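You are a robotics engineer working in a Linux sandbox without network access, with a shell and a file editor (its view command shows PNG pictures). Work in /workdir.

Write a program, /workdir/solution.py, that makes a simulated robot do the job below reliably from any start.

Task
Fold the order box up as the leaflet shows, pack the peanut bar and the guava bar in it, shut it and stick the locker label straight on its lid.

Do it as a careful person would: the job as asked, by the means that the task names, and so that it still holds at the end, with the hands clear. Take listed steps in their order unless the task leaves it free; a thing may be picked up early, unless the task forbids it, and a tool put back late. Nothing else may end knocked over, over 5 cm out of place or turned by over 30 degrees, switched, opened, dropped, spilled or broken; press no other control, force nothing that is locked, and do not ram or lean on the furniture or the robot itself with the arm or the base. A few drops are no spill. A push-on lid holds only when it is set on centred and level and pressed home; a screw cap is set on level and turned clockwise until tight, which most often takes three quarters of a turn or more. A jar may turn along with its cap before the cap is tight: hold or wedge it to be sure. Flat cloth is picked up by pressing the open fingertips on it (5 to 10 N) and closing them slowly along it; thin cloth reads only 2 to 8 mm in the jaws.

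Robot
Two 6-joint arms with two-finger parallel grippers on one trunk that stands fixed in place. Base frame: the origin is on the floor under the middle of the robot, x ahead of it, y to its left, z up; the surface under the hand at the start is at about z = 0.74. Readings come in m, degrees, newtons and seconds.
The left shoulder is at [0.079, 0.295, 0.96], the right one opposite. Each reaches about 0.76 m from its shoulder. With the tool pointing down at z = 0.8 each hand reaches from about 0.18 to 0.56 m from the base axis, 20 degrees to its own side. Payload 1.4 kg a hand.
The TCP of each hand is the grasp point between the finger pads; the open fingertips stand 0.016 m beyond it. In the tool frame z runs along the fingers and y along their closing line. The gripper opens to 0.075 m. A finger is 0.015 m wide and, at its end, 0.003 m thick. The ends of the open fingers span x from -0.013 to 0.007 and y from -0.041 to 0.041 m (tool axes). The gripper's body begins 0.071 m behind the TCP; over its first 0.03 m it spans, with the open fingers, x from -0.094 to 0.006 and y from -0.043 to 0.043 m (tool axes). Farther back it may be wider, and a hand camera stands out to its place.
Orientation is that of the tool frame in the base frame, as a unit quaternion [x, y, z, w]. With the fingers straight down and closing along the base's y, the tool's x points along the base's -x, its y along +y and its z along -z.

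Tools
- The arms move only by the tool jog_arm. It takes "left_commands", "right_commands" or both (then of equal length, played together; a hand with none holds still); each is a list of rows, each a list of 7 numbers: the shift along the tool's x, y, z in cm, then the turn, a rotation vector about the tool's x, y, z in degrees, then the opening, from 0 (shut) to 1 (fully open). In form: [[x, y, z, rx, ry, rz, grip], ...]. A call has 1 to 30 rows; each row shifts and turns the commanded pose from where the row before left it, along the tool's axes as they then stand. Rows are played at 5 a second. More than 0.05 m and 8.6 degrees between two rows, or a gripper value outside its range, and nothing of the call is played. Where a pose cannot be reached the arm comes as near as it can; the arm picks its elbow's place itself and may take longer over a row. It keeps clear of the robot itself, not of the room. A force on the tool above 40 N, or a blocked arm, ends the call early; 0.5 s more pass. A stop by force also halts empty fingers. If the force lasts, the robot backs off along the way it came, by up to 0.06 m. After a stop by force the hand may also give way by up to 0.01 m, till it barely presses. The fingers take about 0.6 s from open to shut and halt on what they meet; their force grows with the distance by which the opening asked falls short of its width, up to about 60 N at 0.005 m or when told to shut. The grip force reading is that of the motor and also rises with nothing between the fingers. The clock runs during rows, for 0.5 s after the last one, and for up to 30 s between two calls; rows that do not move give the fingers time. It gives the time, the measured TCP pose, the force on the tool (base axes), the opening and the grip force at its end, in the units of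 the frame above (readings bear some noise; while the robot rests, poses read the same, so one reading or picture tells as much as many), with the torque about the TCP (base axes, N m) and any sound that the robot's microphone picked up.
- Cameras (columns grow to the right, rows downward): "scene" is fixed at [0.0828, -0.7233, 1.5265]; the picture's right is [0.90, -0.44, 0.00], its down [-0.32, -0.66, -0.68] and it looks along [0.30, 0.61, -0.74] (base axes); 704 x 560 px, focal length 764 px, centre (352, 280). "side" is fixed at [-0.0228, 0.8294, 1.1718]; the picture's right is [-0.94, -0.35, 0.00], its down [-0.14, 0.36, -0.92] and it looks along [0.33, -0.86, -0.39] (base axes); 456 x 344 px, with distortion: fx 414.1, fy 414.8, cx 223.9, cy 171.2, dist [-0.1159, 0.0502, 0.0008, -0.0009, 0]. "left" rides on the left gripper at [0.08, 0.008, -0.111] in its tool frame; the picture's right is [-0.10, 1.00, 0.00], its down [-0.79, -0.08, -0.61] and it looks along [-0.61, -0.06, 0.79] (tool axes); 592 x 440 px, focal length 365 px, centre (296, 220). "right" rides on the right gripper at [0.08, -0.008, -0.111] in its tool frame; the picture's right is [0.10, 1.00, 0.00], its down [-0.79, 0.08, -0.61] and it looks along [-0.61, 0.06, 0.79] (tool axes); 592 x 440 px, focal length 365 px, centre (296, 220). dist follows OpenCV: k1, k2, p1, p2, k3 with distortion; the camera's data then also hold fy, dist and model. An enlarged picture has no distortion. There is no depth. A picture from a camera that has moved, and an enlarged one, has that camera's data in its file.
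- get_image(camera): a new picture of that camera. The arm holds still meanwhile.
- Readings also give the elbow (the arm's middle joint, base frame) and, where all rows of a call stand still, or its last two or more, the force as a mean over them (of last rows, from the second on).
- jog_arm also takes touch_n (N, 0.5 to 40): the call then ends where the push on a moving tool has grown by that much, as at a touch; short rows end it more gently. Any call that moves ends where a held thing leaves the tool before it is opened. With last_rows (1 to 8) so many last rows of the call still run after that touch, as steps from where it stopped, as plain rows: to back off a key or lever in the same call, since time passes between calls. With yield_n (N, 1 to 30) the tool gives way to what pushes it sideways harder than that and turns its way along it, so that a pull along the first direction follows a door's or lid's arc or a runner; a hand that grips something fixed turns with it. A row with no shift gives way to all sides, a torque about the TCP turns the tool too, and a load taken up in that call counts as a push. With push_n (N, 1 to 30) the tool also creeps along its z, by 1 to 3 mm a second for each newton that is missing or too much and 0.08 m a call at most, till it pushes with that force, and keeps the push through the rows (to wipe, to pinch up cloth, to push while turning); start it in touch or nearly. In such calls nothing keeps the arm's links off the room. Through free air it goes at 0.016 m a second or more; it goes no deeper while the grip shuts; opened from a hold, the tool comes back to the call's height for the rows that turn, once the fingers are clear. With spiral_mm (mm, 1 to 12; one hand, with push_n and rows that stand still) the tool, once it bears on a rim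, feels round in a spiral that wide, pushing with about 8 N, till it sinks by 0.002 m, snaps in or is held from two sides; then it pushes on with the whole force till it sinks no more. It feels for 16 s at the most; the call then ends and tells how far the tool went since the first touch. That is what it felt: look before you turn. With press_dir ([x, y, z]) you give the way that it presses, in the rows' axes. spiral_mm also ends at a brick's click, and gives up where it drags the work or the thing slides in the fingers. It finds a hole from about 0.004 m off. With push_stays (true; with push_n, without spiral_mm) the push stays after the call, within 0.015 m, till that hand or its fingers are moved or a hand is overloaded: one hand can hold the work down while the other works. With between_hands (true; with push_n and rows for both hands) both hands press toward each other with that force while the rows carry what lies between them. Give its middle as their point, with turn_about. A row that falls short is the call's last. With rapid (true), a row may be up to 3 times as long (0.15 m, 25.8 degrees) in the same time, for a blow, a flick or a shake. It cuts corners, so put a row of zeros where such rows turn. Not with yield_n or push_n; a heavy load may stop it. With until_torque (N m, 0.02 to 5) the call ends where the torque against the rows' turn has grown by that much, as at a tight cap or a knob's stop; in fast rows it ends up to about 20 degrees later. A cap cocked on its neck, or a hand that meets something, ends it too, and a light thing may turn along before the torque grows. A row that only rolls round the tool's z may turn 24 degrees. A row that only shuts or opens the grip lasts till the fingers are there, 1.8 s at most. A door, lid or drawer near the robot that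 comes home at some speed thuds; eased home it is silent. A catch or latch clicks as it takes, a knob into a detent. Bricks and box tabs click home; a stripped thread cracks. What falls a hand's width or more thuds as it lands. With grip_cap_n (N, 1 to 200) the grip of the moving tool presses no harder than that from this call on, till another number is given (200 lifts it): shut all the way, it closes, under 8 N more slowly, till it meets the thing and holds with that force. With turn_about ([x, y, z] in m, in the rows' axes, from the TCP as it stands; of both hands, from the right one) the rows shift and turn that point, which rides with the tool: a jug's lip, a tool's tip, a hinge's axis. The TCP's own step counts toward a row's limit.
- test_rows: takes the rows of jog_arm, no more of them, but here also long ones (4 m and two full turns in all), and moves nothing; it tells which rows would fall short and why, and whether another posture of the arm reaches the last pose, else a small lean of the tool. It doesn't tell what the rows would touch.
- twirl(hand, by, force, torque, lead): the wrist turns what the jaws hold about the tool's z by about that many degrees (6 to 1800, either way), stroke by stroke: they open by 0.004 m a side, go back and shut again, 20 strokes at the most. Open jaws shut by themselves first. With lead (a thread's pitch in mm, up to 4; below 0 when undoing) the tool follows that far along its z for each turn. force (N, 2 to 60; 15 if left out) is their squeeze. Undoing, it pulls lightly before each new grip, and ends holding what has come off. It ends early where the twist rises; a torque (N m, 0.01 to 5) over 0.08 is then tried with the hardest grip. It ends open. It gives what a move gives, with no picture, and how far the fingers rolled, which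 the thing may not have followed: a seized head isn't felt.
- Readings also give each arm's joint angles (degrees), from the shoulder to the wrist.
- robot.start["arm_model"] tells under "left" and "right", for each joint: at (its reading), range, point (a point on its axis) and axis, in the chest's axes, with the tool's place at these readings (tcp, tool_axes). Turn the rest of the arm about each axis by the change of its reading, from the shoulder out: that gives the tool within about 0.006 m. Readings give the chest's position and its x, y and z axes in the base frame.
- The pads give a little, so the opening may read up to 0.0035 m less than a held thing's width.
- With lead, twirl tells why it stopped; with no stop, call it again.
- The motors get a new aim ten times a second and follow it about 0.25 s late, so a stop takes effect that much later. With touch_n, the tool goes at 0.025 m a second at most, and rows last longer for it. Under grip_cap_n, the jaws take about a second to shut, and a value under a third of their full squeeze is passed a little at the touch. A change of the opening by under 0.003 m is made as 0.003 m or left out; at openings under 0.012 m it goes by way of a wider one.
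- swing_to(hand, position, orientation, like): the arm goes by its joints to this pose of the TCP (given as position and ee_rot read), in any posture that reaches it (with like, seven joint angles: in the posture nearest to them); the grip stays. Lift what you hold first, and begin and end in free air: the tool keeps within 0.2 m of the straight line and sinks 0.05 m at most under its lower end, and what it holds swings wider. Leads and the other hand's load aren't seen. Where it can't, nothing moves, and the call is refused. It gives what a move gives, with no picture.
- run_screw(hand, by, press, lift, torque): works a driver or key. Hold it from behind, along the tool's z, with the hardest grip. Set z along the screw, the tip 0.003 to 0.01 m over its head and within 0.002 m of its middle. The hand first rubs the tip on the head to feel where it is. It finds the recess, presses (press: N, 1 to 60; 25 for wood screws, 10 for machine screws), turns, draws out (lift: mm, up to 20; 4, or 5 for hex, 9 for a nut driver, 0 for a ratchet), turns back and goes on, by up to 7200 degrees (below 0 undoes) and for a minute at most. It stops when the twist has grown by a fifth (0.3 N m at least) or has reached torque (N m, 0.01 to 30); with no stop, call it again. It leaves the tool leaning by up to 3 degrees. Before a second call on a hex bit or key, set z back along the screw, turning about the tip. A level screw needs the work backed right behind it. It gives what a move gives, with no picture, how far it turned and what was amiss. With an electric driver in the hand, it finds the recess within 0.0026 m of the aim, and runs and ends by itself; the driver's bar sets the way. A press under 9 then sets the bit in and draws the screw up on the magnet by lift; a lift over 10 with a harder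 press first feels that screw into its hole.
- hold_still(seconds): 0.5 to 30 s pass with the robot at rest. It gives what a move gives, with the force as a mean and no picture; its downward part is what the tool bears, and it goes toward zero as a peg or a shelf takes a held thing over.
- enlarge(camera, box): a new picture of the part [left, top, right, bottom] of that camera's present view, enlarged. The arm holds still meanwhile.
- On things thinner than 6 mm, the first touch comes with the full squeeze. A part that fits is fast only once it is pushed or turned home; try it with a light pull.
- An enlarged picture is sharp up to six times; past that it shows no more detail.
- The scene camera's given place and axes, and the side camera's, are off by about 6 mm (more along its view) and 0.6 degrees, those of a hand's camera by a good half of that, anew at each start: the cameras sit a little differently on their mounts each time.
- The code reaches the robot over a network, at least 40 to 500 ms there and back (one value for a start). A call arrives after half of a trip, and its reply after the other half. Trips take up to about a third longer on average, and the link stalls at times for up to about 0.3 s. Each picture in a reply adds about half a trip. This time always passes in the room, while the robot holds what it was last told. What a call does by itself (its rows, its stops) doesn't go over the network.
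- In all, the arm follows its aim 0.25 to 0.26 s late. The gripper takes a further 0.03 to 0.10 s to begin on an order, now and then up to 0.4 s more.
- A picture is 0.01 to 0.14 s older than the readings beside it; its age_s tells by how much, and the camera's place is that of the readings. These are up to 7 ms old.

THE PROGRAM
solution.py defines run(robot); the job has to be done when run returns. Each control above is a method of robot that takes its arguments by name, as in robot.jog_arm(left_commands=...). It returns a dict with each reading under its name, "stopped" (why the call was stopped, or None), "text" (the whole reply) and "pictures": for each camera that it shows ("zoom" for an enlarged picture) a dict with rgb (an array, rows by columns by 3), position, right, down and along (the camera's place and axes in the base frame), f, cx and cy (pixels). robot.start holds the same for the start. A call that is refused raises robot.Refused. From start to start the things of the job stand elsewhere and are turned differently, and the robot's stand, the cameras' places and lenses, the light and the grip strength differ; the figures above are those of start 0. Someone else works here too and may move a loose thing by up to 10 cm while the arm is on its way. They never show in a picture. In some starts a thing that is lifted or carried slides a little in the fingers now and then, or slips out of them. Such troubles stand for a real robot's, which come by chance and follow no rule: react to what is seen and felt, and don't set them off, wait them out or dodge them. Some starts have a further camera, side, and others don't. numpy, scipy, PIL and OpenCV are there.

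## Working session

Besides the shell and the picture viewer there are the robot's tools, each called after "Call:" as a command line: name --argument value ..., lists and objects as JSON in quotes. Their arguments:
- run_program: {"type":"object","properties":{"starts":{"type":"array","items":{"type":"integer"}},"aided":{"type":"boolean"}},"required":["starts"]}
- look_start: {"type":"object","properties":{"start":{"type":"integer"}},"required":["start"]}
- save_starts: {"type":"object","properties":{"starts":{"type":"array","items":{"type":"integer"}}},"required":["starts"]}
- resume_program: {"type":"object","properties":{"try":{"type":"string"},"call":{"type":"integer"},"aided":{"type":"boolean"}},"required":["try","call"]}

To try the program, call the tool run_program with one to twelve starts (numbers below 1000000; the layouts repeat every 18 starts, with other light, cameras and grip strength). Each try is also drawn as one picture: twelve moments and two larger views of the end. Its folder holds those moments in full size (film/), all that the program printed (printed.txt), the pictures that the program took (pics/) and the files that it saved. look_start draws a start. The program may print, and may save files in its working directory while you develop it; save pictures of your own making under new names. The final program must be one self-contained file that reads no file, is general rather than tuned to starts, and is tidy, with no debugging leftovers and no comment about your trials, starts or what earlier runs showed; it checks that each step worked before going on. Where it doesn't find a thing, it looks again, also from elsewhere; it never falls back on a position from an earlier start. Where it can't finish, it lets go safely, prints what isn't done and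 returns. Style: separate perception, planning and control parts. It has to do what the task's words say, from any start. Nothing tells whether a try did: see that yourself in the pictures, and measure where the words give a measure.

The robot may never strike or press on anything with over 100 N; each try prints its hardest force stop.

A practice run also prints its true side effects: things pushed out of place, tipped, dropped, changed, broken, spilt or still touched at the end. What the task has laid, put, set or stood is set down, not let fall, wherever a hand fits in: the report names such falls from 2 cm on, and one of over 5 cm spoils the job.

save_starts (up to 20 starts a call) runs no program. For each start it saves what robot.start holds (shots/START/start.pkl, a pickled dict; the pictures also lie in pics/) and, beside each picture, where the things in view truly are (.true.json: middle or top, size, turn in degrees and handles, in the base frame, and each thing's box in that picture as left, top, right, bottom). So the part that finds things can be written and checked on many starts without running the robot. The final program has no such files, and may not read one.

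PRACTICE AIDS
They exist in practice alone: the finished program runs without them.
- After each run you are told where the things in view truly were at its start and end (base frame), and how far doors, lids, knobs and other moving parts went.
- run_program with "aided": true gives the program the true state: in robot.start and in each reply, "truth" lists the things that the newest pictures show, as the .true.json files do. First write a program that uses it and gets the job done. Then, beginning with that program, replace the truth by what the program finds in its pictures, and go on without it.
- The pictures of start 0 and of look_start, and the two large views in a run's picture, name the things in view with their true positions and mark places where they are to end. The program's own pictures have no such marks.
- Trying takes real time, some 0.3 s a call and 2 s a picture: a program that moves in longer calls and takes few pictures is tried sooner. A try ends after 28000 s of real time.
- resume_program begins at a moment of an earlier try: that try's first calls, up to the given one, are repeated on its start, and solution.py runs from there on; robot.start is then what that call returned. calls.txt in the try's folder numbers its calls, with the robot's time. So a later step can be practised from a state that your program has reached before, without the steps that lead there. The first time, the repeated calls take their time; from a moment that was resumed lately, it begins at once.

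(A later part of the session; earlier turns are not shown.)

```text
truly, at the end (base frame, m): order box middle [0.387, 0.036, 0.741], turned -90.0 degrees; peanut bar middle [0.389, 0.004, 0.751], turned 90.0 degrees; order box inside top [0.391, 0.036, 0.743], turned -90.0 degrees; guava bar middle [0.392, 0.07, 0.751], turned 89.0 degrees; locker label middle [0.386, 0.036, 0.799], turned -89.0 degrees; order box right wall top middle [0.387, -0.054, 0.8], turned to 90.0 degrees (shut 90.0, open 0.0); order box left wall top middle [0.387, 0.126, 0.799], turned to 90.5 degrees (shut 90.0, open 0.0); order box right outer wall middle [0.387, -0.058, 0.771], turned to 89.5 degrees (shut 90.0, open 0.0); order box right front ear middle [0.355, -0.054, 0.77], turned to 89.5 degrees (shut 90.0, open 0.0); order box right inner wall middle [0.387, -0.05, 0.771], turned to 89.3 degrees (shut 90.0, open 0.0); order box right back ear middle [0.418, -0.054, 0.769], turned to 89.5 degrees (shut 90.0, open 0.0); order box right lid wing middle [0.388, -0.044, 0.776], turned to 96.8 degrees (shut 90.0, open 0.0); order box left front ear middle [0.355, 0.126, 0.77], turned to 89.5 degrees (shut 90.0, open 0.0); order box left outer wall middle [0.387, 0.129, 0.771], turned to 89.5 degrees (shut 90.0, open 0.0); order box left inner wall middle [0.387, 0.122, 0.771], turned to 88.8 degrees (shut 90.0, open 0.0); order box left lid wing middle [0.387, 0.116, 0.776], turned to 96.4 degrees (shut 90.0, open 0.0)
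truly, parts that move: order box front wall turns from 90 (shut) to 0 (open) degrees: 0 at the start, 0 to 147.7 on the way, 89.2 at the end; order box right inner wall turns from 90 (shut) to 0 (open) degrees: 0 at the start, 0 to 109.3 on the way, 89.3 at the end; order box right wall top turns from 90 (shut) to 0 (open) degrees: 0 at the start, -0.3 to 99.1 on the way, 90 at the end; order box left front ear turns from 90 (shut) to 0 (open) degrees: -0 at the start, -31.6 to 154.1 on the way, 89.5 at the end; order box right outer wall turns from 90 (shut) to 0 (open) degrees: -0 at the start, -0 to 90.4 on the way, 89.5 at the end; order box right front ear turns from 90 (shut) to 0 (open) degrees: -0 at the start, -31.6 to 152 on the way, 89.5 at the end; order box left outer wall turns from 90 (shut) to 0 (open) degrees: -0 at the start, -0 to 90.4 on the way, 89.5 at the end; order box right back ear turns from 90 (shut) to 0 (open) degrees: 0 at the start, -28.8 to 154.5 on the way, 89.5 at the end

start 159: the program ran to its end; ended at 983 s after 670 calls; force stops 1, the hardest at 44 N; side effects: ob guava broken; picture: runs/119_start159/film.png
truly, at the start (base frame, m): order box middle [0.449, 0.084, 0.741], turned -97.0 degrees; peanut bar middle [0.443, 0.366, 0.748], turned -177.0 degrees; order box inside top [0.453, 0.084, 0.743], turned -97.0 degrees; guava bar middle [0.641, 0.304, 0.748], turned 1.0 degrees; locker label middle [0.603, -0.264, 0.815], turned -92.0 degrees; order box right front ear middle [0.351, -0.019, 0.741], turned to -0.0 degrees (shut 90.0, open 0.0); order box right wall top middle [0.43, -0.069, 0.741], turned to 0.0 degrees (shut 90.0, open 0.0); order box right outer wall middle [0.434, -0.037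, 0.741], turned to -0.0 degrees (shut 90.0, open 0.0); order box right inner wall middle [0.426, -0.101, 0.741], turned to 0.0 degrees (shut 90.0, open 0.0); order box front wall middle [0.365, 0.095, 0.741], turned to 0.0 degrees (shut 90.0, open 0.0); order box right back ear middle [0.518, -0.04, 0.741], turned to 0.0 degrees (shut 90.0, open 0.0); order box left front ear middle [0.38, 0.209, 0.741], turned to -0.0 degrees (shut 90.0, open 0.0); order box back wall middle [0.534, 0.073, 0.741], turned to -0.0 degrees (shut 90.0, open 0.0); order box left outer wall middle [0.465, 0.206, 0.741], turned to -0.0 degrees (shut 90.0, open 0.0); order box right lid wing middle [0.605, -0.04, 0.741], turned to 0.0 degrees (shut 90.0, open 0.0); order box left wall top middle [0.469, 0.238, 0.741], turned to 0.0 degrees (shut 90.0, open 0.0)
truly, at the end (base frame, m): order box middle [0.389, 0.023, 0.741], turned -93.0 degrees; peanut bar middle [0.388, -0.009, 0.751], turned -94.0 degrees; order box inside top [0.393, 0.022, 0.743], turned -93.0 degrees; guava bar middle [0.594, 0.339, 0.748], turned 91.0 degrees; locker label middle [0.603, -0.264, 0.815], turned -92.0 degrees; order box left lid wing middle [0.453, 0.122, 0.855], turned to 0.0 degrees (shut 90.0, open 0.0); order box left back ear middle [0.427, 0.111, 0.769], turned to 89.5 degrees (shut 90.0, open 0.0); order box right lid wing middle [0.44, -0.084, 0.855], turned to 0.4 degrees (shut 90.0, open 0.0); order box right wall top middle [0.384, -0.067, 0.8], turned to 89.4 degrees (shut 90.0, open 0.0); order box right front ear middle [0.352, -0.065, 0.769], turned to 89.5 degrees (shut 90.0, open 0.0); order box left outer wall middle [0.395, 0.116, 0.771], turned to 89.5 degrees (shut 90.0, open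 0.0); order box left wall top middle [0.395, 0.113, 0.8], turned to 86.9 degrees (shut 90.0, open 0.0); order box right outer wall middle [0.384, -0.071, 0.771], turned to 89.5 degrees (shut 90.0, open 0.0); order box left inner wall middle [0.395, 0.109, 0.771], turned to 92.3 degrees (shut 90.0, open 0.0); order box right inner wall middle [0.384, -0.064, 0.771], turned to 89.9 degrees (shut 90.0, open 0.0); order box right back ear middle [0.416, -0.069, 0.769], turned to 89.5 degrees (shut 90.0, open 0.0)
truly, parts that move: order box right front ear turns from 90 (shut) to 0 (open) degrees: -0 at the start, -27.9 to 153.8 on the way, 89.5 at the end; order box right wall top turns from 90 (shut) to 0 (open) degrees: 0 at the start, -0.2 to 93.2 on the way, 89.4 at the end; order box right outer wall turns from 90 (shut) to 0 (open) degrees: -0 at the start, -0 to 90.5 on the way, 89.5 at the end; order box right inner wall turns from 90 (shut) to 0 (open) degrees: 0 at the start, 0 to 109.4 on the way, 89.9 at the end; order box front wall turns from 90 (shut) to 0 (open) degrees: 0 at the start, 0 to 146.4 on the way, 89.4 at the end; order box right back ear turns from 90 (shut) to 0 (open) degrees: 0 at the start, -28.4 to 160.6 on the way, 89.5 at the end; order box left front ear turns from 90 (shut) to 0 (open) degrees: -0 at the start, -27.9 to 162.2 on the way, 89.5 at the end; order box back wall turns from 90 (shut) to 0 (open) degrees: -0 at the start, -0 to 148.3 on the way, 89.3 at the end

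start 161: the program ran to its end; ended at 1552 s after 975 calls; force stops 1, the hardest at 81 N; side effects: none; picture: runs/119_start161/film.png
truly, at the start (base frame, m): order box middle [0.329, 0.022, 0.741], turned -93.0 degrees; peanut bar middle [0.217, 0.393, 0.748], turned 100.0 degrees; order box inside top [0.333, 0.022, 0.743], turned -93.0 degrees; guava bar middle [0.435, 0.34, 0.748], turned 19.0 degrees; locker label middle [0.405, -0.236, 0.815], turned -94.0 degrees; order box left inner wall middle [0.341, 0.208, 0.741], turned to 0.0 degrees (shut 90.0, open 0.0); order box left wall top middle [0.339, 0.177, 0.741], turned to 0.0 degrees (shut 90.0, open 0.0); order box left outer wall middle [0.337, 0.144, 0.741], turned to -0.0 degrees (shut 90.0, open 0.0); order box left front ear middle [0.252, 0.142, 0.741], turned to -0.0 degrees (shut 90.0, open 0.0); order box right front ear middle [0.238, -0.088, 0.741], turned to -0.0 degrees (shut 90.0, open 0.0); order box left back ear middle [0.42, 0.131, 0.741], turned to 0.0 degrees (shut 90.0, open 0.0); order box right outer wall middle [0.322, -0.1, 0.741], turned to -0.0 degrees (shut 90.0, open 0.0); order box front wall middle [0.244, 0.027, 0.741], turned to 0.0 degrees (shut 90.0, open 0.0); order box right wall top middle [0.32, -0.133, 0.741], turned to 0.0 degrees (shut 90.0, open 0.0); order box right inner wall middle [0.318, -0.164, 0.741], turned to 0.0 degrees (shut 90.0, open 0.0); order box right back ear middle [0.406, -0.098, 0.741], turned to 0.0 degrees (shut 90.0, open 0.0)
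truly, at the end (base frame, m): order box middle [0.402, 0.102, 0.741], turned -91.0 degrees; peanut bar middle [0.402, 0.071, 0.751], turned 88.0 degrees; order box inside top [0.406, 0.102, 0.743], turned -91.0 degrees; guava bar middle [0.41, 0.134, 0.751], turned 89.0 degrees; locker label middle [0.406, 0.101, 0.799], turned -91.0 degrees; label feeder middle [0.465, -0.24, 0.777], turned -94.0 degrees; order box left wall top middle [0.404, 0.192, 0.8], turned to 87.3 degrees (shut 90.0, open 0.0); order box left outer wall middle [0.404, 0.196, 0.771], turned to 89.5 degrees (shut 90.0, open 0.0); order box left front ear middle [0.372, 0.193, 0.77], turned to 89.5 degrees (shut 90.0, open 0.0); order box left inner wall middle [0.404, 0.188, 0.771], turned to 92.0 degrees (shut 90.0, open 0.0); order box left lid wing middle [0.404, 0.182, 0.776], turned to 95.1 degrees (shut 90.0, open 0.0); order box left back ear middle [0.435, 0.191, 0.769], turned to 89.5 degrees (shut 90.0, open 0.0); order box lid middle [0.402, 0.102, 0.797], turned to 91.2 degrees (shut 90.0, open 0.0); order box front wall middle [0.345, 0.103, 0.77], turned to 89.2 degrees (shut 90.0, open 0.0); order box tuck flap middle [0.348, 0.103, 0.769], turned to 88.4 degrees (shut 90.0, open 0.0); order box back wall middle [0.458, 0.101, 0.771], turned to 91.2 degrees (shut 90.0, open 0.0)
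truly, parts that move: order box left inner wall turns from 90 (shut) to 0 (open) degrees: 0 at the start, 0 to 109.8 on the way, 92 at the end; order box left wall top turns from 90 (shut) to 0 (open) degrees: 0 at the start, -0.2 to 97.3 on the way, 87.3 at the end; order box left outer wall turns from 90 (shut) to 0 (open) degrees: -0 at the start, -0 to 90.4 on the way, 89.5 at the end; order box left front ear turns from 90 (shut) to 0 (open) degrees: -0 at the start, -35.9 to 158.2 on the way, 89.5 at the end; order box right front ear turns from 90 (shut) to 0 (open) degrees: -0 at the start, -37.1 to 152.5 on the way, 89.5 at the end; order box left back ear turns from 90 (shut) to 0 (open) degrees: 0 at the start, -27.8 to 151.8 on the way, 89.5 at the end; order box right outer wall turns from 90 (shut) to 0 (open) degrees: -0 at the start, -0 to 90.5 on the way, 89.5 at the end; order box front wall turns from 90 (shut) to 0 (open) degrees: 0 at the start, 0 to 149 on the way, 89.2 at the end

start 162: the program ran to its end; ended at 1386 s after 775 calls; force stops 1, the hardest at 80 N; side effects: none; picture: runs/119_start162/film.png
truly, at the start (base frame, m): order box middle [0.346, 0.008, 0.741], turned -71.0 degrees; peanut bar middle [0.411, 0.255, 0.748], turned 12.0 degrees; order box inside top [0.35, 0.01, 0.743], turned -71.0 degrees; guava bar middle [0.297, 0.344, 0.748], turned -157.0 degrees; locker label middle [0.268, -0.398, 0.815], turned -74.0 degrees; order box right front ear middle [0.303, -0.127, 0.741], turned to -0.0 degrees (shut 90.0, open 0.0); order box right outer wall middle [0.386, -0.107, 0.741], turned to -0.0 degrees (shut 90.0, open 0.0); order box right wall top middle [0.396, -0.138, 0.741],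 turned to 0.0 degrees (shut 90.0, open 0.0); order box front wall middle [0.265, -0.019, 0.741], turned to 0.0 degrees (shut 90.0, open 0.0); order box right inner wall middle [0.406, -0.168, 0.741], turned to 0.0 degrees (shut 90.0, open 0.0); order box right back ear middle [0.463, -0.073, 0.741], turned to 0.0 degrees (shut 90.0, open 0.0); order box left wall top middle [0.296, 0.155, 0.741], turned to 0.0 degrees (shut 90.0, open 0.0); order box left inner wall middle [0.286, 0.185, 0.741], turned to 0.0 degrees (shut 90.0, open 0.0); order box left outer wall middle [0.306, 0.124, 0.741], turned to -0.0 degrees (shut 90.0, open 0.0); order box back wall middle [0.427, 0.036, 0.741], turned to -0.0 degrees (shut 90.0, open 0.0); order box left front ear middle [0.229, 0.09, 0.741], turned to -0.0 degrees (shut 90.0, open 0.0)
truly, at the end (base frame, m): order box middle [0.396, 0.029, 0.741], turned -75.0 degrees; peanut bar middle [0.405, -0.001, 0.751], turned 104.0 degrees; order box inside top [0.4, 0.03, 0.743], turned -75.0 degrees; guava bar middle [0.388, 0.062, 0.751], turned -76.0 degrees; locker label middle [0.398, 0.028, 0.799], turned -75.0 degrees; label feeder middle [0.326, -0.382, 0.777], turned -74.0 degrees; order box right wall top middle [0.419, -0.058, 0.8], turned to 90.3 degrees (shut 90.0, open 0.0); order box right front ear middle [0.388, -0.066, 0.769], turned to 89.5 degrees (shut 90.0, open 0.0); order box left wall top middle [0.373, 0.116, 0.8], turned to 89.0 degrees (shut 90.0, open 0.0); order box right outer wall middle [0.42, -0.061, 0.771], turned to 89.5 degrees (shut 90.0, open 0.0); order box right inner wall middle [0.418, -0.054, 0.771], turned to 89.0 degrees (shut 90.0, open 0.0); order box right lid wing middle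 [0.417, -0.048, 0.776], turned to 96.7 degrees (shut 90.0, open 0.0); order box left back ear middle [0.403, 0.124, 0.769], turned to 89.5 degrees (shut 90.0, open 0.0); order box left outer wall middle [0.372, 0.12, 0.771], turned to 89.5 degrees (shut 90.0, open 0.0); order box left inner wall middle [0.374, 0.113, 0.771], turned to 90.3 degrees (shut 90.0, open 0.0); order box right back ear middle [0.449, -0.05, 0.769], turned to 89.5 degrees (shut 90.0, open 0.0)
truly, parts that move: order box right front ear turns from 90 (shut) to 0 (open) degrees: -0 at the start, -30.9 to 153.8 on the way, 89.5 at the end; order box right outer wall turns from 90 (shut) to 0 (open) degrees: -0 at the start, -0 to 90.4 on the way, 89.5 at the end; order box right wall top turns from 90 (shut) to 0 (open) degrees: 0 at the start, -0.2 to 99.3 on the way, 90.3 at the end; order box front wall turns from 90 (shut) to 0 (open) degrees: 0 at the start, 0 to 147.6 on the way, 89.4 at the end; order box right inner wall turns from 90 (shut) to 0 (open) degrees: 0 at the start, 0 to 99.5 on the way, 89 at the end; order box right back ear turns from 90 (shut) to 0 (open) degrees: 0 at the start, -29.2 to 152.1 on the way, 89.5 at the end; order box left wall top turns from 90 (shut) to 0 (open) degrees: 0 at the start, -0.1 to 97 on the way, 89 at the end; order box left inner wall turns from 90 (shut) to 0 (open) degrees: 0 at the start, 0 to 104.3 on the way, 90.3 at the end

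start 163: the program ran to its end; ended at 1453 s after 911 calls; force stops 1, the hardest at 49 N; side effects: none; picture: runs/119_start163/film.png
truly, at the start (base frame, m): order box middle [0.265, 0.152, 0.741], turned -100.0 degrees; peanut bar middle [0.433, 0.394, 0.748], turned -55.0 degrees; order box inside top [0.269, 0.151, 0.743], turned -100.0 degrees; guava bar middle [0.232, 0.493, 0.748], turned -31.0 degrees; locker label middle [0.44, -0.245, 0.815], turned -91.0 degrees; order box right outer wall middle [0.243, 0.032, 0.741], turned to -0.0 degrees (shut 90.0, open 0.0); order box right wall top middle [0.237, 0.0, 0.741], turned to 0.0 degrees (shut 90.0, open 0.0); order box right back ear middle [0.327, 0.024, 0.741], turned to 0.0 degrees (shut 90.0, open 0.0); order box right inner wall middle [0.232, -0.032, 0.741], turned to 0.0 degrees (shut 90.0, open 0.0); order box right front ear middle [0.162, 0.054, 0.741], turned to -0.0 degrees (shut 90.0, open 0.0); order box back wall middle [0.35, 0.137, 0.741], turned to -0.0 degrees (shut 90.0, open 0.0); order box front wall middle [0.181, 0.167, 0.741], turned to 0.0 degrees (shut 90.0, open 0.0); order box right lid wing middle [0.414, 0.02, 0.741], turned to 0.0 degrees (shut 90.0, open 0.0); order box left inner wall middle [0.299, 0.336, 0.741], turned to 0.0 degrees (shut 90.0, open 0.0); order box left wall top middle [0.293, 0.304, 0.741], turned to 0.0 degrees (shut 90.0, open 0.0); order box left outer wall middle [0.287, 0.273, 0.741], turned to -0.0 degrees (shut 90.0, open 0.0)
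truly, at the end (base frame, m): order box middle [0.376, 0.101, 0.741], turned -91.0 degrees; peanut bar middle [0.374, 0.07, 0.751], turned -91.0 degrees; order box inside top [0.38, 0.101, 0.743], turned -91.0 degrees; guava bar middle [0.374, 0.135, 0.751], turned -91.0 degrees; locker label middle [0.374, 0.1, 0.799], turned -92.0 degrees; order box left wall top middle [0.377, 0.191, 0.8], turned to 90.2 degrees (shut 90.0, open 0.0); order box left front ear middle [0.345, 0.191, 0.77], turned to 89.5 degrees (shut 90.0, open 0.0); order box left outer wall middle [0.377, 0.194, 0.771], turned to 89.5 degrees (shut 90.0, open 0.0); label feeder middle [0.5, -0.246, 0.777], turned -91.0 degrees; order box left lid wing middle [0.377, 0.181, 0.776], turned to 96.3 degrees (shut 90.0, open 0.0); order box left inner wall middle [0.377, 0.187, 0.771], turned to 89.1 degrees (shut 90.0, open 0.0); order box front wall middle [0.319, 0.102, 0.77], turned to 89.2 degrees (shut 90.0, open 0.0); order box left back ear middle [0.408, 0.191, 0.769], turned to 89.5 degrees (shut 90.0, open 0.0); order box tuck flap middle [0.322, 0.102, 0.769], turned to 88.3 degrees (shut 90.0, open 0.0); order box lid middle [0.376, 0.101, 0.797], turned to 91.2 degrees (shut 90.0, open 0.0); order box right wall top middle [0.374, 0.011, 0.8], turned to 88.7 degrees (shut 90.0, open 0.0)
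truly, parts that move: order box right outer wall turns from 90 (shut) to 0 (open) degrees: -0 at the start, -0 to 90.5 on the way, 89.5 at the end; order box right wall top turns from 90 (shut) to 0 (open) degrees: 0 at the start, -0.1 to 98.6 on the way, 88.7 at the end; order box right back ear turns from 90 (shut) to 0 (open) degrees: 0 at the start, -31.8 to 160.1 on the way, 89.5 at the end; order box right inner wall turns from 90 (shut) to 0 (open) degrees: 0 at the start, 0 to 106.5 on the way, 90.6 at the end; order box right front ear turns from 90 (shut) to 0 (open) degrees: -0 at the start, -34.2 to 153.5 on the way, 89.5 at the end; order box back wall turns from 90 (shut) to 0 (open) degrees: -0 at the start, -0 to 149 on the way, 91.2 at the end; order box front wall turns from 90 (shut) to 0 (open) degrees: 0 at the start, 0 to 148.3 on the way, 89.2 at the end; order box right lid wing turns from 90 (shut) to 0 (open) degrees: 0 at the start, 0 to 162.2 on the way, 95.8 at the end

start 164: the program ran to its end; ended at 1572 s after 882 calls; force stops 0; side effects: none; picture: runs/119_start164/film.png
truly, at the start (base frame, m): order box middle [0.505, -0.015, 0.741], turned 50.0 degrees; peanut bar middle [0.351, 0.287, 0.748], turned -108.0 degrees; order box inside top [0.502, -0.013, 0.743], turned 50.0 degrees; guava bar middle [0.509, 0.317, 0.748], turned 155.0 degrees; locker label middle [0.495, -0.291, 0.815], turned -90.0 degrees; order box tuck flap middle [0.314, 0.146, 0.741], turned to -0.0 degrees (shut 90.0, open 0.0); order box left inner wall middle [0.385, -0.158, 0.741], turned to 0.0 degrees (shut 90.0, open 0.0); order box left back ear middle [0.367, -0.049, 0.741], turned to 0.0 degrees (shut 90.0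, open 0.0); order box left wall top middle [0.405, -0.134, 0.741], turned to 0.0 degrees (shut 90.0, open 0.0); order box right lid wing middle [0.441, 0.174, 0.741], turned to 0.0 degrees (shut 90.0, open 0.0); order box left outer wall middle [0.426, -0.109, 0.741], turned to -0.0 degrees (shut 90.0, open 0.0); order box lid middle [0.376, 0.094, 0.741], turned to -0.0 degrees (shut 90.0, open 0.0); order box left lid wing middle [0.308, 0.016, 0.741], turned to 0.0 degrees (shut 90.0, open 0.0); order box left front ear middle [0.495, -0.157, 0.741], turned to -0.0 degrees (shut 90.0, open 0.0); order box right back ear middle [0.515, 0.127, 0.741], turned to 0.0 degrees (shut 90.0, open 0.0); order box back wall middle [0.44, 0.04, 0.741], turned to -0.0 degrees (shut 90.0, open 0.0)
truly, at the end (base frame, m): order box middle [0.387, 0.064, 0.741], turned -90.0 degrees; peanut bar middle [0.389, 0.032, 0.751], turned -91.0 degrees; order box inside top [0.391, 0.064, 0.743], turned -90.0 degrees; guava bar middle [0.387, 0.096, 0.751], turned 90.0 degrees; locker label middle [0.384, 0.066, 0.799], turned -91.0 degrees; order box left wall top middle [0.387, 0.154, 0.8], turned to 89.7 degrees (shut 90.0, open 0.0); order box left front ear middle [0.355, 0.154, 0.769], turned to 89.5 degrees (shut 90.0, open 0.0); order box left outer wall middle [0.386, 0.157, 0.771], turned to 89.5 degrees (shut 90.0, open 0.0); order box left inner wall middle [0.387, 0.15, 0.771], turned to 89.6 degrees (shut 90.0, open 0.0); order box left lid wing middle [0.387, 0.143, 0.776], turned to 96.4 degrees (shut 90.0, open 0.0); order box left back ear middle [0.418, 0.154, 0.769], turned to 89.5 degrees (shut 90.0, open 0.0); order box right wall top middle [0.388, -0.026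, 0.8], turned to 89.6 degrees (shut 90.0, open 0.0); order box right front ear middle [0.356, -0.026, 0.769], turned to 89.5 degrees (shut 90.0, open 0.0); order box right outer wall middle [0.388, -0.03, 0.771], turned to 89.5 degrees (shut 90.0, open 0.0); order box right inner wall middle [0.388, -0.023, 0.771], turned to 89.6 degrees (shut 90.0, open 0.0); label feeder middle [0.555, -0.291, 0.777], turned -90.0 degrees
truly, parts that move: order box tuck flap turns from 90 (shut) to 0 (open) degrees: -0 at the start, -0 to 135.4 on the way, 88.3 at the end; order box left inner wall turns from 90 (shut) to 0 (open) degrees: 0 at the start, 0 to 109.1 on the way, 89.6 at the end; order box left back ear turns from 90 (shut) to 0 (open) degrees: 0 at the start, -27.8 to 153.9 on the way, 89.5 at the end; order box left wall top turns from 90 (shut) to 0 (open) degrees: 0 at the start, -0.2 to 98.9 on the way, 89.7 at the end; order box right lid wing turns from 90 (shut) to 0 (open) degrees: 0 at the start, 0 to 163.8 on the way, 96.5 at the end; order box left outer wall turns from 90 (shut) to 0 (open) degrees: -0 at the start, -0 to 90.4 on the way, 89.5 at the end; order box lid turns from 90 (shut) to 0 (open) degrees: -0 at the start, -4.1 to 91.2 on the way, 91.2 at the end; order box left lid wing turns from 90 (shut) to 0 (open) degrees: 0 at the start, 0 to 162.4 on the way, 96.4 at the end

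start 170: the program ran to its end; ended at 1295 s after 851 calls; force stops 1, the hardest at 54 N; side effects: none; picture: runs/119_start170/film.png
truly, at the start (base frame, m): order box middle [0.255, 0.04, 0.741], turned -97.0 degrees; peanut bar middle [0.293, 0.349, 0.748], turned -24.0 degrees; order box inside top [0.259, 0.039, 0.743], turned -97.0 degrees; guava bar middle [0.476, 0.243, 0.748], turned 57.0 degrees; locker label middle [0.448, -0.336, 0.815], turned -70.0 degrees; order box right outer wall middle [0.24, -0.082, 0.741], turned to -0.0 degrees (shut 90.0, open 0.0); order box left inner wall middle [0.278, 0.225, 0.741], turned to 0.0 degrees (shut 90.0, open 0.0); order box left wall top middle [0.274, 0.193, 0.741], turned to 0.0 degrees (shut 90.0, open 0.0); order box right wall top middle [0.236, -0.114, 0.741], turned to 0.0 degrees (shut 90.0, open 0.0); order box right back ear middle [0.324, -0.085, 0.741], turned to 0.0 degrees (shut 90.0, open 0.0); order box left back ear middle [0.353, 0.143, 0.741], turned to 0.0 degrees (shut 90.0, open 0.0); order box left outer wall middle [0.27, 0.161, 0.741], turned to -0.0 degrees (shut 90.0, open 0.0); order box right inner wall middle [0.232, -0.146, 0.741], turned to 0.0 degrees (shut 90.0, open 0.0); order box right front ear middle [0.157, -0.064, 0.741], turned to -0.0 degrees (shut 90.0, open 0.0); order box back wall middle [0.34, 0.029, 0.741], turned to -0.0 degrees (shut 90.0, open 0.0); order box left lid wing middle [0.437, 0.121, 0.741], turned to 0.0 degrees (shut 90.0, open 0.0)
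truly, at the end (base frame, m): order box middle [0.385, 0.042, 0.741], turned -60.0 degrees; peanut bar middle [0.405, 0.015, 0.751], turned -61.0 degrees; order box inside top [0.388, 0.043, 0.743], turned -60.0 degrees; guava bar middle [0.372, 0.071, 0.751], turned 119.0 degrees; locker label middle [0.39, 0.044, 0.799], turned -61.0 degrees; order box left wall top middle [0.34, 0.12, 0.8], turned to 86.6 degrees (shut 90.0, open 0.0); label feeder middle [0.504, -0.316, 0.777], turned -70.0 degrees; order box left back ear middle [0.367, 0.135, 0.769], turned to 89.5 degrees (shut 90.0, open 0.0); order box left outer wall middle [0.339, 0.123, 0.771], turned to 89.5 degrees (shut 90.0, open 0.0); order box right front ear middle [0.401, -0.053, 0.769], turned to 89.5 degrees (shut 90.0, open 0.0); order box left inner wall middle [0.342, 0.117, 0.771], turned to 92.6 degrees (shut 90.0, open 0.0); order box right wall top middle [0.429, -0.037, 0.8], turned to 88.8 degrees (shut 90.0, open 0.0); order box left lid wing middle [0.346, 0.112, 0.776], turned to 94.0 degrees (shut 90.0, open 0.0); order box left front ear middle [0.313, 0.104, 0.769], turned to 89.5 degrees (shut 90.0, open 0.0); order box right outer wall middle [0.431, -0.04, 0.771], turned to 89.5 degrees (shut 90.0, open 0.0); order box right inner wall middle [0.427, -0.034, 0.771], turned to 90.5 degrees (shut 90.0, open 0.0)
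truly, parts that move: order box right outer wall turns from 90 (shut) to 0 (open) degrees: -0 at the start, -0 to 90.4 on the way, 89.5 at the end; order box left inner wall turns from 90 (shut) to 0 (open) degrees: 0 at the start, 0 to 109 on the way, 92.6 at the end; order box left wall top turns from 90 (shut) to 0 (open) degrees: 0 at the start, -0.2 to 92.3 on the way, 86.6 at the end; order box right wall top turns from 90 (shut) to 0 (open) degrees: 0 at the start, 0 to 94.2 on the way, 88.8 at the end; order box right back ear turns from 90 (shut) to 0 (open) degrees: 0 at the start, -27.4 to 152.2 on the way, 89.5 at the end; order box left back ear turns from 90 (shut) to 0 (open) degrees: 0 at the start, -27.4 to 152.8 on the way, 89.5 at the end; order box left outer wall turns from 90 (shut) to 0 (open) degrees: -0 at the start, -0 to 90.5 on the way, 89.5 at the end; order box right inner wall turns from 90 (shut) to 0 (open) degrees: 0 at the start, 0 to 109.6 on the way, 90.5 at the end
```

```bash
cd /workdir; python3 sm.py 119 30 30; for s in 156 157 159; do echo "--- $s"; cat runs/119_start$s/printed.txt | tail -3 | cut -c1-300; tail -12 runs/119_start$s/log.txt | cut -c1-250; done
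```

```text
S150: **13@551 a move stopped in row 13 (right hand): limit at 42 N ; DONE; FINAL label -2,0,57 yaw 2 tilt 2 lw=94; 1427s real 2166 cpu 106 pics 385
S154: DONE; FINAL label 1,1,57 yaw -0 tilt 2 lw=96; 1461s real 2265 cpu 88 pics 383
S155: **13@503 a move stopped in row 8 (right hand): limit at 40 N ; DONE; FINAL label 1,-2,57 yaw -0 tilt 2 lw=97 lt=87; 1659s real 2441 cpu 78 pics 385
S156: **1@98 the finger slipped off the front edge; **1@125 the finger slipped off the front edge; **1@152 the finger slipped off the front edge; **1@152 EXC; 237s real 345 cpu 44 pics 87
S157: **1@89 the guava bar isn't in the fingers; **1@109 the guava bar isn't in the fingers; **1@127 the guava bar isn't in the fingers; **1@127 EXC; 226s real 310 cpu 56 pics 59
S158: DONE; FINAL label -1,-0,57 yaw 1 tilt 2 lw=96 rw=97; 1452s real 2207 cpu 85 pics 456
S159: **13@565 a move stopped in row 13 (right hand): limit at 44 N ; **15@632 the guava bar isn't in the fingers; **15@651 the guava bar isn't in the fingers; **15@670 the guava bar isn't in the fingers; **15@670 EXC; 983s real 1392 cpu 74 pics 327
S161: **1@69 the guava bar isn't in the fingers; **13@634 a move stopped in row 13 (right hand): limit at 81 N ; DONE; FINAL label 4,-1,57 yaw 0 tilt 2 lw=95 lt=87; 1550s real 2338 cpu 111 pics 480
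S162: **13@489 a move stopped in row 13 (right hand): limit at 80 N ; DONE; FINAL label 2,-1,57 yaw 0 tilt 2 rw=97; 1384s real 2079 cpu 95 pics 349
S163: **12@477 a move stopped in row 13 (left hand): limit at 49 N ; DONE; FINAL label -2,-1,57 yaw -1 tilt 2 lw=96; 1452s real 2212 cpu 91 pics 404
S164: **19@789 the tuck flap isn't bent far enough; DONE; FINAL label -3,2,57 yaw -1 tilt 2 lw=96; 1570s real 2321 cpu 89 pics 400
S170: **12@456 a move stopped in row 13 (left hand): limit at 54 N ; DONE; FINAL label 5,-0,57 yaw -1 tilt 2 lw=94 lt=87 li=93; 1294s real 1970 cpu 76 pics 374
--- 156
79 102s  # first_folds L (-30, 1, 0) c3.3 ARM:11@29 | hold R (100, -40, 1.5) c0.4 
82 111s    regain right -4,-4,-3 
91 118s    look 0.91 box 445,69,-6.0
98 131s   FAIL the finger slipped off the front edge ['break_creases']
109 147s  # first_folds L (-30, 1, 8) c3.6 ARM:11@29 | hold R (100, -40, 1.5) c0.4 
118 171s    look 0.92 box 447,71,-5.3
125 184s   FAIL the finger slipped off the front edge ['break_creases']
136 201s  # first_folds L (-50, 1, 0) c3.4 ARM:17@29 | hold R (100, -75, 1.5) c0.4 
152 237s    look 0.94 box 447,74,-6.2
152 237s   FAIL the finger slipped off the front edge ['break_creases']
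152 237s EXC Failure('the finger slipped off the front edge') [('attempt', 2542), ('break_creases', 2669), ('expect', 2493)]
152 237s end real 345 cpu 44 pics 87
--- 157
80 126s  # bar_shifts L ((-15, 0), 0.5599999999999998, 0.265) c1.3 
82 133s    spot left guava bar 554,92,-20.4 E0.0,5.0,0.1 z-3
86 140s   >> stopped in row 2 (left hand): the held thing left the tool; the commanded pose is now the measured one
89 144s   FAIL the guava bar isn't in the fingers ['break_creases', 'place_blank', 'shift_bar', 'carry_bar']
98 153s  # bar_shifts L ((-15, 0), 0.5299999999999998, 0.24) c1.3 
100 173s    spot left guava bar 555,91,-20.1 E0.6,3.4,0.5 z1
109 186s   FAIL the guava bar isn't in the fingers ['break_creases', 'place_blank', 'shift_bar', 'carry_bar']
118 196s  # bar_shifts L ((-15, 0), 0.5599999999999998, 0.24) c1.3 
120 215s    spot left guava bar 556,93,-19.7 E1.0,3.6,-0.1 z1
127 226s   FAIL the guava bar isn't in the fingers ['break_creases', 'place_blank', 'shift_bar', 'carry_bar']
127 226s EXC Failure("the guava bar isn't in the fingers") [('attempt', 2542), ('break_creases', 2663), ('place_blank', 2644), ('shift_bar', 2787), ('carry_bar', 2763), ('expect', 2493)]
127 226s end real 310 cpu 56 pics 59
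--- 159
625 927s    spot left guava bar 597,340,0.0 E8.3,2.7,0.1 z-8
632 936s   FAIL the guava bar isn't in the fingers ['pack', 'carry_bar']
642 946s    spot scene guava bar 589,341,2.1 E0.5,1.3,1.2 z1
642 946s  # bar_packs L (-30, 0) c3.4 lid:5@7 lw:5@10 lt:3@10 li:3@10
644 950s    spot left guava bar 589,341,1.0 E0.4,1.8,0.1 z-1
651 960s   FAIL the guava bar isn't in the fingers ['pack', 'carry_bar']
661 969s    spot scene guava bar 589,341,2.1 E0.5,1.0,1.2 z1
661 969s  # bar_packs L (-36, 0) c3.9 lfe:5@10 lt:2@10 li:1@10
663 973s    spot left guava bar 597,342,1.1 E8.6,1.3,0.1 z-7
670 983s   FAIL the guava bar isn't in the fingers ['pack', 'carry_bar']
670 983s EXC Failure("the guava bar isn't in the fingers") [('attempt', 2542), ('pack', 2808), ('carry_bar', 2763), ('expect', 2493)]
670 983s end real 1392 cpu 74 pics 327
```

```bash
cd /workdir && cat src/g0_body.py
```

```text
# ==============================================================================================
# CONTROL: the soft arms, aimed so that the fingertips go where they should
# ==============================================================================================

BREAKAWAY = 0.15  # degrees of travel over which a joint's friction turns round


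def trailing(side, q, slip):
    """The degrees by which each joint trails its command when it has last moved that way."""
    load = AS_BUILT[side].gravity_torque(q)
    band = [0.43, 0.27, 0.32, 0.85, 0.82, 0.68] + np.abs(load) * [0, 0.14, 0.14, 0.27, 0.49, 0]
    return band * slip + [-0.09, 0.07, -0.28, 0.22, -0.03, -0.01] + load * [0, -0.03, -0.01, -0.09, -0.34, 0]


def read_pose(reply, side):
    """Where the motors say that the fingertips are."""
    return pose(Rotation.from_quat(reply[side + "_ee_rot"]).as_matrix(), reply[side + "_position"]) @ TCP_TO_TIP


class Arm:
    def __init__(self, side, reply):
        self.side, self.built = side, AS_BUILT[side]
        self.model = ArmModel(side, inv(read_pose(reply, side)) @ camera_pose(reply["pictures"][side]))
        self.slip = np.zeros(6)  # the way in which each joint has last moved
        self.vigour = 1.0  # the share of a planned push that it gives
        self.narrowest = 0.0  # the opening that counts as shut, on a soft thing
        self.read(reply)
        self.aimed_opening = min(self.opening, WIDEST)
        self.restart()

    def read(self, reply):
        q = joints_from_reading(self.side, reply[self.side + "_joint angles"])
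        J = self.built.jacobian(q, TCP_TO_TIP[2, 3])
        finer = np.array(reply[self.side + "_position"]) - (self.built.forward(q) @ TIP_TO_TCP)[:3, 3]
        self.q = q + np.degrees(J.T @ np.linalg.solve(J @ J.T + 0.002 * np.eye(3), finer))
        self.opening, self.grip = reply[self.side + "_opening"], reply[self.side + "_finger_force"]
        self.reading = read_pose(reply, self.side)

    def restart(self):
        self.command, self.slip, self.trim, self.push = self.reading, np.zeros(6), np.zeros(6), np.zeros(3)
        self.aim, self.aimed_q = self.tip, self.q.copy()

    @property
    def chain(self):
        return self.model.chain

    @property
    def true_joints(self):
        return self.q + self.model.error(self.q, self.slip)

    @property
    def tip(self):
        return self.chain.forward(self.true_joints)

    def command_for(self, tip, push):
        """The pose to ask for so that, past friction and give, the tips get there with that force."""
        q = self.chain.inverse(tip)
        q = q - self.model.error(q, np.zeros(6))
        self.slip = np.clip(self.slip + (q - self.aimed_q) / BREAKAWAY, -1, 1)
        self.aim, self.aimed_q, self.push = tip, q, push
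        lead = trailing(self.side, q, self.slip) - self.model.play * self.slip + self.trim
        return self.built.forward(np.clip(q + lead + self.vigour * push @ self.built.give(q), JOINT_LOW - 3, JOINT_HIGH + 3))

    def make_up(self, share, most=4.0):
        """Trims the command by a share of what the joints lack, up to so many newtons' worth."""
        miss = share * (self.aimed_q - self.q - self.model.play * self.slip)
        slip = np.clip(self.slip + miss / BREAKAWAY, -1, 1)
        trim, self.slip = self.trim + miss - (slip - self.slip) * BREAKAWAY, slip
        force = np.linalg.lstsq(self.built.give(self.q).T, trim, rcond=None)[0]
        self.trim = trim / max(1.0, np.linalg.norm(force) / most)

    def exerted(self):
        """The force of the fingertips, judged by how far the joints trail their commands."""
        lag = self.built.inverse(self.command) - self.q - trailing(self.side, self.q, self.slip)
        return np.linalg.lstsq(self.built.give(self.q).T, lag, rcond=None)[0]


class Body:
    """Both arms and the cameras."""

    def __init__(self, robot):
        self.robot = robot
        self.arms = {side: Arm(side, robot.start) for side in SIDES}
        self.heard = ""

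    def call(self, name, **arguments):
        reply = getattr(self.robot, name)(**arguments)
        if "left_position" in reply:
            for arm in self.arms.values():
                arm.read(reply)
            self.heard += reply["text"]
        return reply

    def follow(self, **steps):
        """Leads one hand, or both together, through their steps."""
        now = {side: Step(self.arms[side].aim, self.arms[side].aimed_opening, self.arms[side].push) for side in steps}
        course = []
        for goals in zip(*steps.values()):
            goals = dict(zip(steps, goals))
            count = 1
            for side, goal in goals.items():
                distance, angle = gap(now[side].tip, goal.tip)
                change = np.linalg.norm((goal.push - now[side].push) * [1, 1, 0.25])
                count = max(count, *np.ceil([distance / goal.pace, angle / 7, change / 1.5,
                                             abs(goal.opening - now[side].opening) / 0.025]).astype(int))
            course += [{side: Step(blend(now[side].tip, goal.tip, s), (1 - s) * now[side].opening + s * goal.opening,
                                   (1 - s) * now[side].push + s * goal.push) for side, goal in goals.items()}
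                       for s in np.arange(1, count + 1) / count]
            now = goals
        if any(np.isnan(self.arms[side].chain.inverse(np.array([goals[side].tip for goals in course]))).any() for side in steps):
            raise Failure("out of the arm's reach")
        while course:
            course = course[self._play(course):]

    def _rows(self, goals):
        """The rows that take each hand on to its goal."""
        ends = {side: (self.arms[side].command, self.arms[side].command_for(goal.tip, goal.push))
                for side, goal in goals.items()}
        count = max(int(max(distance / 0.048, angle / 8.3)) + 1 for distance, angle in (gap(*e) for e in ends.values()))
        rows = [{} for _ in range(count)]
        for side, (start, end) in ends.items():
            arm = self.arms[side]
            arm.aimed_opening = float(np.clip(goals[side].opening, arm.narrowest, WIDEST))
            for i, row in enumerate(rows):
                command = blend(start, end, (i + 1) / count)
                change, arm.command = TCP_TO_TIP @ inv(arm.command) @ command @ TIP_TO_TCP, command
                row[side] = [*(100 * change[:3, 3]).tolist(), *np.degrees(log_rot(change[:3, :3])).tolist(),
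                             arm.aimed_opening / WIDEST]
        return rows

    def _play(self, course):
        """Plays as much of the course as one call takes and tells how many of its goals that was."""
        rows, reached = [], []
        while len(rows) < 26 and len(set(reached)) < len(course):
            more = self._rows(course[len(set(reached))])
            rows, reached = rows + more, reached + [len(set(reached)) + 1] * len(more)
        reply = self.call("jog_arm", **{side + "_commands": [row[side] for row in rows] for side in course[0]})
        if not reply["stopped"] and "out of reach" not in reply["text"]:
            return reached[-1]
        for side in course[0]:
            if not self.regain(side) and "%s hand" % OTHER[side] not in reply["text"]:
                self.arms[side].restart()
        stop = re.search(r"row (\d+) \((left|right) hand\).*?(left the tool|force on the tool)", reply["stopped"] or "")
        if not stop or (stop[3] == "force on the tool" and not self._ease(stop[2], course)):
            raise Failure("a move " + reply["stopped"]) if reply["stopped"] else FellShort("a move fell short")
        return reached[min(int(stop[1]), len(rows)) - 1]

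    def _ease(self, side, course):
        """Lets a hand press less hard if it only holds the work down; tells whether it does."""
        self.arms[side].vigour *= 0.75
        return len(course[0]) == 2 and self.arms[side].vigour > 0.5 and gap(course[0][side].tip, course[-1][side].tip)[0] < 1e-4

    def regain(self, side):
        """Makes the commanded pose known again, as is needed after a move that was cut short; tells whether that worked."""
        arm = self.arms[side]
        tcp, here = arm.reading @ TIP_TO_TCP, arm.reading
        try:
            self.call("swing_to", hand=side, position=tcp[:3, 3].tolist(), like=joints_to_reading(side, arm.q),
                      orientation=Rotation.from_matrix(tcp[:3, :3]).as_quat().tolist())
        except self.robot.Refused:
            return False
        arm.restart()
        arm.command = here
        return True

    def check_arrival(self, side):
        """In free air, a hand that rests far from its aim has another commanded pose than is thought."""
        arm = self.arms[side]
        goal = Step(arm.aim, arm.aimed_opening)
        if gap(arm.tip, arm.aim)[0] > 0.006 and self.regain(side):
            self.follow(**{side: [goal] * 2})

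    def squeeze(self, side, force, opening, rows=4):
        """Takes the fingers to this opening, with no more than this force from now on. What they hold is let go first."""
        if opening > self.arms[side].aimed_opening:
            self._move_fingers(side, opening, rows)
            rows = 1
        self._move_fingers(side, opening, rows, grip_cap_n=force)

    def _move_fingers(self, side, opening, rows, **options):
        arm, here = self.arms[side], self.arms[side].reading
        arm.aimed_opening, arm.narrowest = opening, 0.0
        if self.call("jog_arm", **{side + "_commands": [[0.0] * 6 + [opening / WIDEST]] * rows}, **options)["stopped"]:
            arm.command = here

    def close_gently(self, side, width, force, give):
        """Takes a light carton of this width with no more than this force, asking for only so much less as it may give."""
        arm = self.arms[side]
        for less in (give, give + 0.002):
            self._move_fingers(side, width + 0.006, 1, grip_cap_n=force)
            self._move_fingers(side, width - less, 2)
            if arm.grip > 0.7:
                break
        arm.narrowest = arm.aimed_opening

    def settle(self, side, tolerance=0.002, tries=2):
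        """In free air, trims the command until the tips are at their aim."""
        arm = self.arms[side]
        for _ in range(tries):
            if np.linalg.norm((arm.tip - arm.aim)[:3, 3] * [1, 1, 0.4]) < tolerance:
                break
            goal = Step(arm.aim, arm.aimed_opening)
            arm.make_up(0.6)
            try:
                self.follow(**{side: [goal] * 2})
            except Failure:
                return self.follow(**{side: [goal] * 2})
        arm.trim = np.zeros(6)
```

```bash
cd /workdir && grep -E "^13 (48[4-9]|49[0-2]) " runs/119_start162/trace.txt | cut -c1-260; echo; grep -E "^13 (63[0-6]) " runs/119_start161/trace.txt | cut -c1-260; echo; grep -E "^12 (47[3-9]) " runs/119_start163/trace.txt | cut -c1-260; sed -n '486,490p' runs/119_start162/calls.txt | cut -c1-600
```

```text
13 484 r4 |R -9,-89,26 e1,1,4 p0,0,0 f1,0,-2 F-2,0,-0 o9/26 || ro=90 rt=82 ri=99
13 486 r13 |L -7,92,28 e-2,2,-2 p0,0,-12 f0,-0,-11 F-2,1,2 o9/35 |R -12,-90,5 e-2,0,0 p0,0,0 f1,0,-1 F-1,0,4 o13/0 || ro=90 rt=83 ri=97
13 490 r2 |L -9,90,27 e-4,1,-3 p0,0,-12 f0,0,-11 F3,-1,8 o9/36 |R -12,-90,4 e0,1,0 p0,0,0 f0,-0,0 F-2,-1,1 o10/0 || ro=90 rt=83 ri=97
13 492 r4 |R -12,-92,5 e0,-2,1 p0,0,0 f0,0,-1 F0,-0,-0 o28/0 || ro=90 rt=83 ri=96

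13 631 r13 |L -26,91,27 e-6,2,-3 p0,0,-12 f0,-0,-12 F0,-1,1 o9/13 |R -13,-89,5 e-3,1,0 p0,0,0 f0,-0,-0 F-1,0,3 o13/0 || ro=90 rt=82 ri=98 B-3.1,1.7,-0.3
13 635 r2 |L -26,90,27 e-6,1,-3 p0,0,-12 f0,0,-11 F5,-1,6 o9/13 |R -12,-89,4 e0,1,0 p0,0,0 f0,-0,-0 F-1,-0,0 o10/1 || ro=90 rt=82 ri=98 B-3.1,1.2,-0.2

12 474 r13 |L -13,92,4 e-3,1,0 p0,0,0 f1,-1,-2 F-2,-0,4 o13/0 |R -1,-94,4 e-1,-0,-0 p0,0,-18 f0,0,-19 F-2,-1,3 o61/0 || lo=90 lt=83 li=97
12 478 r3 |L -14,90,4 e0,-2,0 p0,0,0 f-0,0,0 F0,-0,0 o10/0 |R -3,-96,4 e-2,-3,-0 p0,0,-18 f-0,0,-18 F3,4,13 o61/0 || lo=90 lt=83 li=97
486 930.0 s jog_arm
487 930.2 s enlarge
488 931.2 s swing_to
489 932.1 s swing_to
490 933.4 s jog_arm
```

```bash
cd /workdir && cat src/g1_hands.py; ls runs/119_start157 | head -30
```

```text
MIDDLE = np.array([0.38, 0.04, TABLE])  # of the work place


def lookout(side, bearing, distance=0.28):
    """A tip pose beside the work place from which the hand's camera looks over it."""
    way = np.array([cos(bearing), SIGN[side] * sin(bearing), 0.0])
    return pose(hand(SIGN[side] * bearing + 180, 30 * way), MIDDLE + distance * way + 0.19 * Z)


def sections(move):
    """The steps of a move, parted after each one at which the outcome is checked."""
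    ends = [0] + [i + 1 for i, step in enumerate(move.steps[:-1]) if step.check] + [None]
    return [move.steps[a:b] for a, b in zip(ends, ends[1:])]


class Hands:
    """Planned moves of the two hands."""

    def __init__(self, body, world):
        self.body, self.world, self.arms = body, world, body.arms
        self.planner = Planner(world, body.arms)
        self.holding, self.last_way = None, (None, None)
        self.carrying = None  # the hand whose fingers have to stay shut
        self.rests = {side: self._rests(side) for side in SIDES}

    def _rests(self, side):
        """The lookouts at which an arm may wait, each at the cost of what it hides from the scene camera."""
        eye, chain, moves = self.body.robot.start["pictures"]["scene"]["position"], self.arms[side].chain, []
        spots = MIDDLE + np.array(list(product((-0.07, 0.07), (-0.15, 0, 0.15), (0, 0.12))))
        sight = spots[:, None] + unit(eye - spots)[:, None] * np.arange(0, 0.8, 0.02)[:, None]
        for bearing, distance in product(range(70, 125, 10), (0.28, 0.34, 0.5, 0.62)):
            tip = lookout(side, bearing, distance)
            room = ball_gaps((sight, 0.0), arm_balls(chain, np.nan_to_num(chain.inverse(tip)), WIDEST))
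            moves.append(Move(side, [Step(tip, WIDEST)], 5 * np.mean(room < 0) + ((bearing - 95) / 50) ** 2 + distance + 2 * (distance > 0.4)))
        return moves

    def travel(self, side, goal, opening=None, load=None):
        """Takes a hand through free air to the goal; where the robot cuts the way short, another one is taken from there."""
        for _ in range(2):
            with suppress(FellShort):
                return self._travel(side, goal, opening, load)
        self._travel(side, goal, opening, load)

    def _travel(self, side, goal, opening, load):
        arm = self.arms[side]
        opening = arm.aimed_opening if opening is None else opening * (side != self.carrying)
        joints, _ = self.planner.way(side, goal, max(opening, arm.opening), load)
        tips = arm.chain.forward(joints)
        progress = np.r_[0, np.cumsum([max(d / 0.03, a / 6.5) for d, a in map(gap, tips[:-1], tips[1:])])]
        count = int(progress[-1]) + 2
        marks = np.r_[np.arange(1, count - 1), count - 1.3, count - 1] / (count - 1) * progress[-1]
        joints = np.array([np.interp(marks, progress, column) for column in joints.T]).T
        openings = np.interp(marks, [0, progress[-1] * 0.8 + 1e-9], [arm.aimed_opening, opening])
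        arm.trim, arm.vigour = np.zeros(6), 1.0
        self.body.follow(**{side: [Step(tip, o, pace=0.04) for tip, o in zip(arm.chain.forward(joints), openings)]})
        self.body.check_arrival(side)

    def is_at(self, move):
        return gap(self.arms[move.side].aim, move.steps[0].tip)[0] < 0.01

    def rest(self, move):
        if not self.is_at(move):
            self.travel(move.side, move.steps[0].tip, WIDEST)

    def park(self, *sides):
        for side in sides:
            self.rest(self.planner.best(self.rests[side], ()))

    def make_way(self, move):
        """Takes the other hand to a rest that is out of the way of this move."""
        self.rest(self.planner.best_beside(self.rests[OTHER[move.side]], (), move, 0.05))

    def approach(self, move):
        """Brings a hand to the start of its move; the other one makes way unless it holds the box."""
        self.last_way = move.side, move.note
        if not self.holding:
            self.make_way(move)
        self.travel(move.side, move.steps[0].tip, move.steps[0].opening)

    def with_present(self, holds):
        """The holds, and the one that is already taken if it is like one of them."""
        is_alike = self.holding and any((hold.side, hold.note) == (self.holding.side, self.holding.note) for hold in holds)
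        return holds + [replace(self.holding, cost=-0.3)] if is_alike else holds

    def has_hold(self, hold):
        return bool(self.holding and hold) and self.holding.side == hold.side and self.holding.steps is hold.steps

    def take_hold(self, hold):
        self.lead(hold.side, hold.steps)
        self.holding = hold

    def let_go(self):
        if self.holding:
            (first, *_, last), side, self.holding = self.holding.steps, self.holding.side, None
            opening = [Step(last.tip, first.opening, squeeze=FULL_GRIP)] * (first.opening != last.opening)
            self.lead(side, [Step(last.tip, last.opening), *opening, first])

    def is_resting(self, side):
        return any(map(self.is_at, self.rests[side]))

    def withdraw(self, side):
        """Takes a hand off whatever it bears on or pinches."""
        arm, other = self.arms[side], self.arms[OTHER[side]]
        if self.holding and self.holding.side == side:
            self.let_go()
        elif not self.is_resting(side):
            tip, opening = arm.tip, min(arm.opening + 0.015, WIDEST) * (side != self.carrying)
            steps = [Step(tip, arm.aimed_opening), Step(tip, opening, squeeze=FULL_GRIP)]
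            moves = [Move(side, steps + [Step(shifted(drawn_back(tip, s * back), s * up * Z), opening) for s in (0.5, 1.0)], -back)
                     for back, up in ((0.06, 0.0), (0.05, 0.02), (0.025, 0.04), (0.0, 0.05), (0.02, 0.0), (0.0, 0.02))]
            move = self.planner.best_beside(moves, None, Move(other.side, [Step(other.tip, other.opening)]))
            if self.is_resting(other.side):
                self.make_way(move)
            self.lead(side, move.steps)

    def free(self):
        """Takes both hands off the work, the holding one last, and to their rests."""
        for side in sorted(SIDES, key=lambda side: bool(self.holding) and self.holding.side == side):
            with suppress(Failure):
                self.withdraw(side)
        self.park(*SIDES)

    def lead(self, side, steps):
        arm, stretch = self.arms[side], []
        for step, following in zip(steps, steps[1:] + [None]):
            self.world.bend(step.angles)
            if step.box is not None:
                self.world.box = step.box
            if step.squeeze:
                self.body.squeeze(side, step.squeeze, step.opening)
                continue
            stretch.append(step)
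            if step.exact or step.dwell or step.tracked or not following or following.squeeze:
                arm.trim = arm.trim * stretch[0].tracked
                for part in [stretch] + [[step, step]] * bool(step.tracked and step.dwell):
                    self.body.follow(**{side: part}, **self._bracing(side, part))
                    if step.tracked:
                        arm.make_up(0.7)
                stretch = []
            if step.exact:
                self.body.settle(side)
            if step.dwell:
                self.body.call("hold_still", seconds=step.dwell)

    def _bracing(self, side, steps):
        """Steps for the holding hand, which takes up a part of the other's sideways push."""
        if not self.holding or self.holding.side == side:
            return {}
        held = self.holding.steps[-1]
        pushes = [step.push * [0.5, 0.5, 0] for step in steps]
        return {OTHER[side]: [replace(held, push=held.push - p / max(1, np.linalg.norm(p) / 6)) for p in pushes]}
calls.txt
ck_0.pkl
ck_1.pkl
film
film.png
log.txt
looks.pkl
pics
printed.txt
solution.py
trace.txt
```

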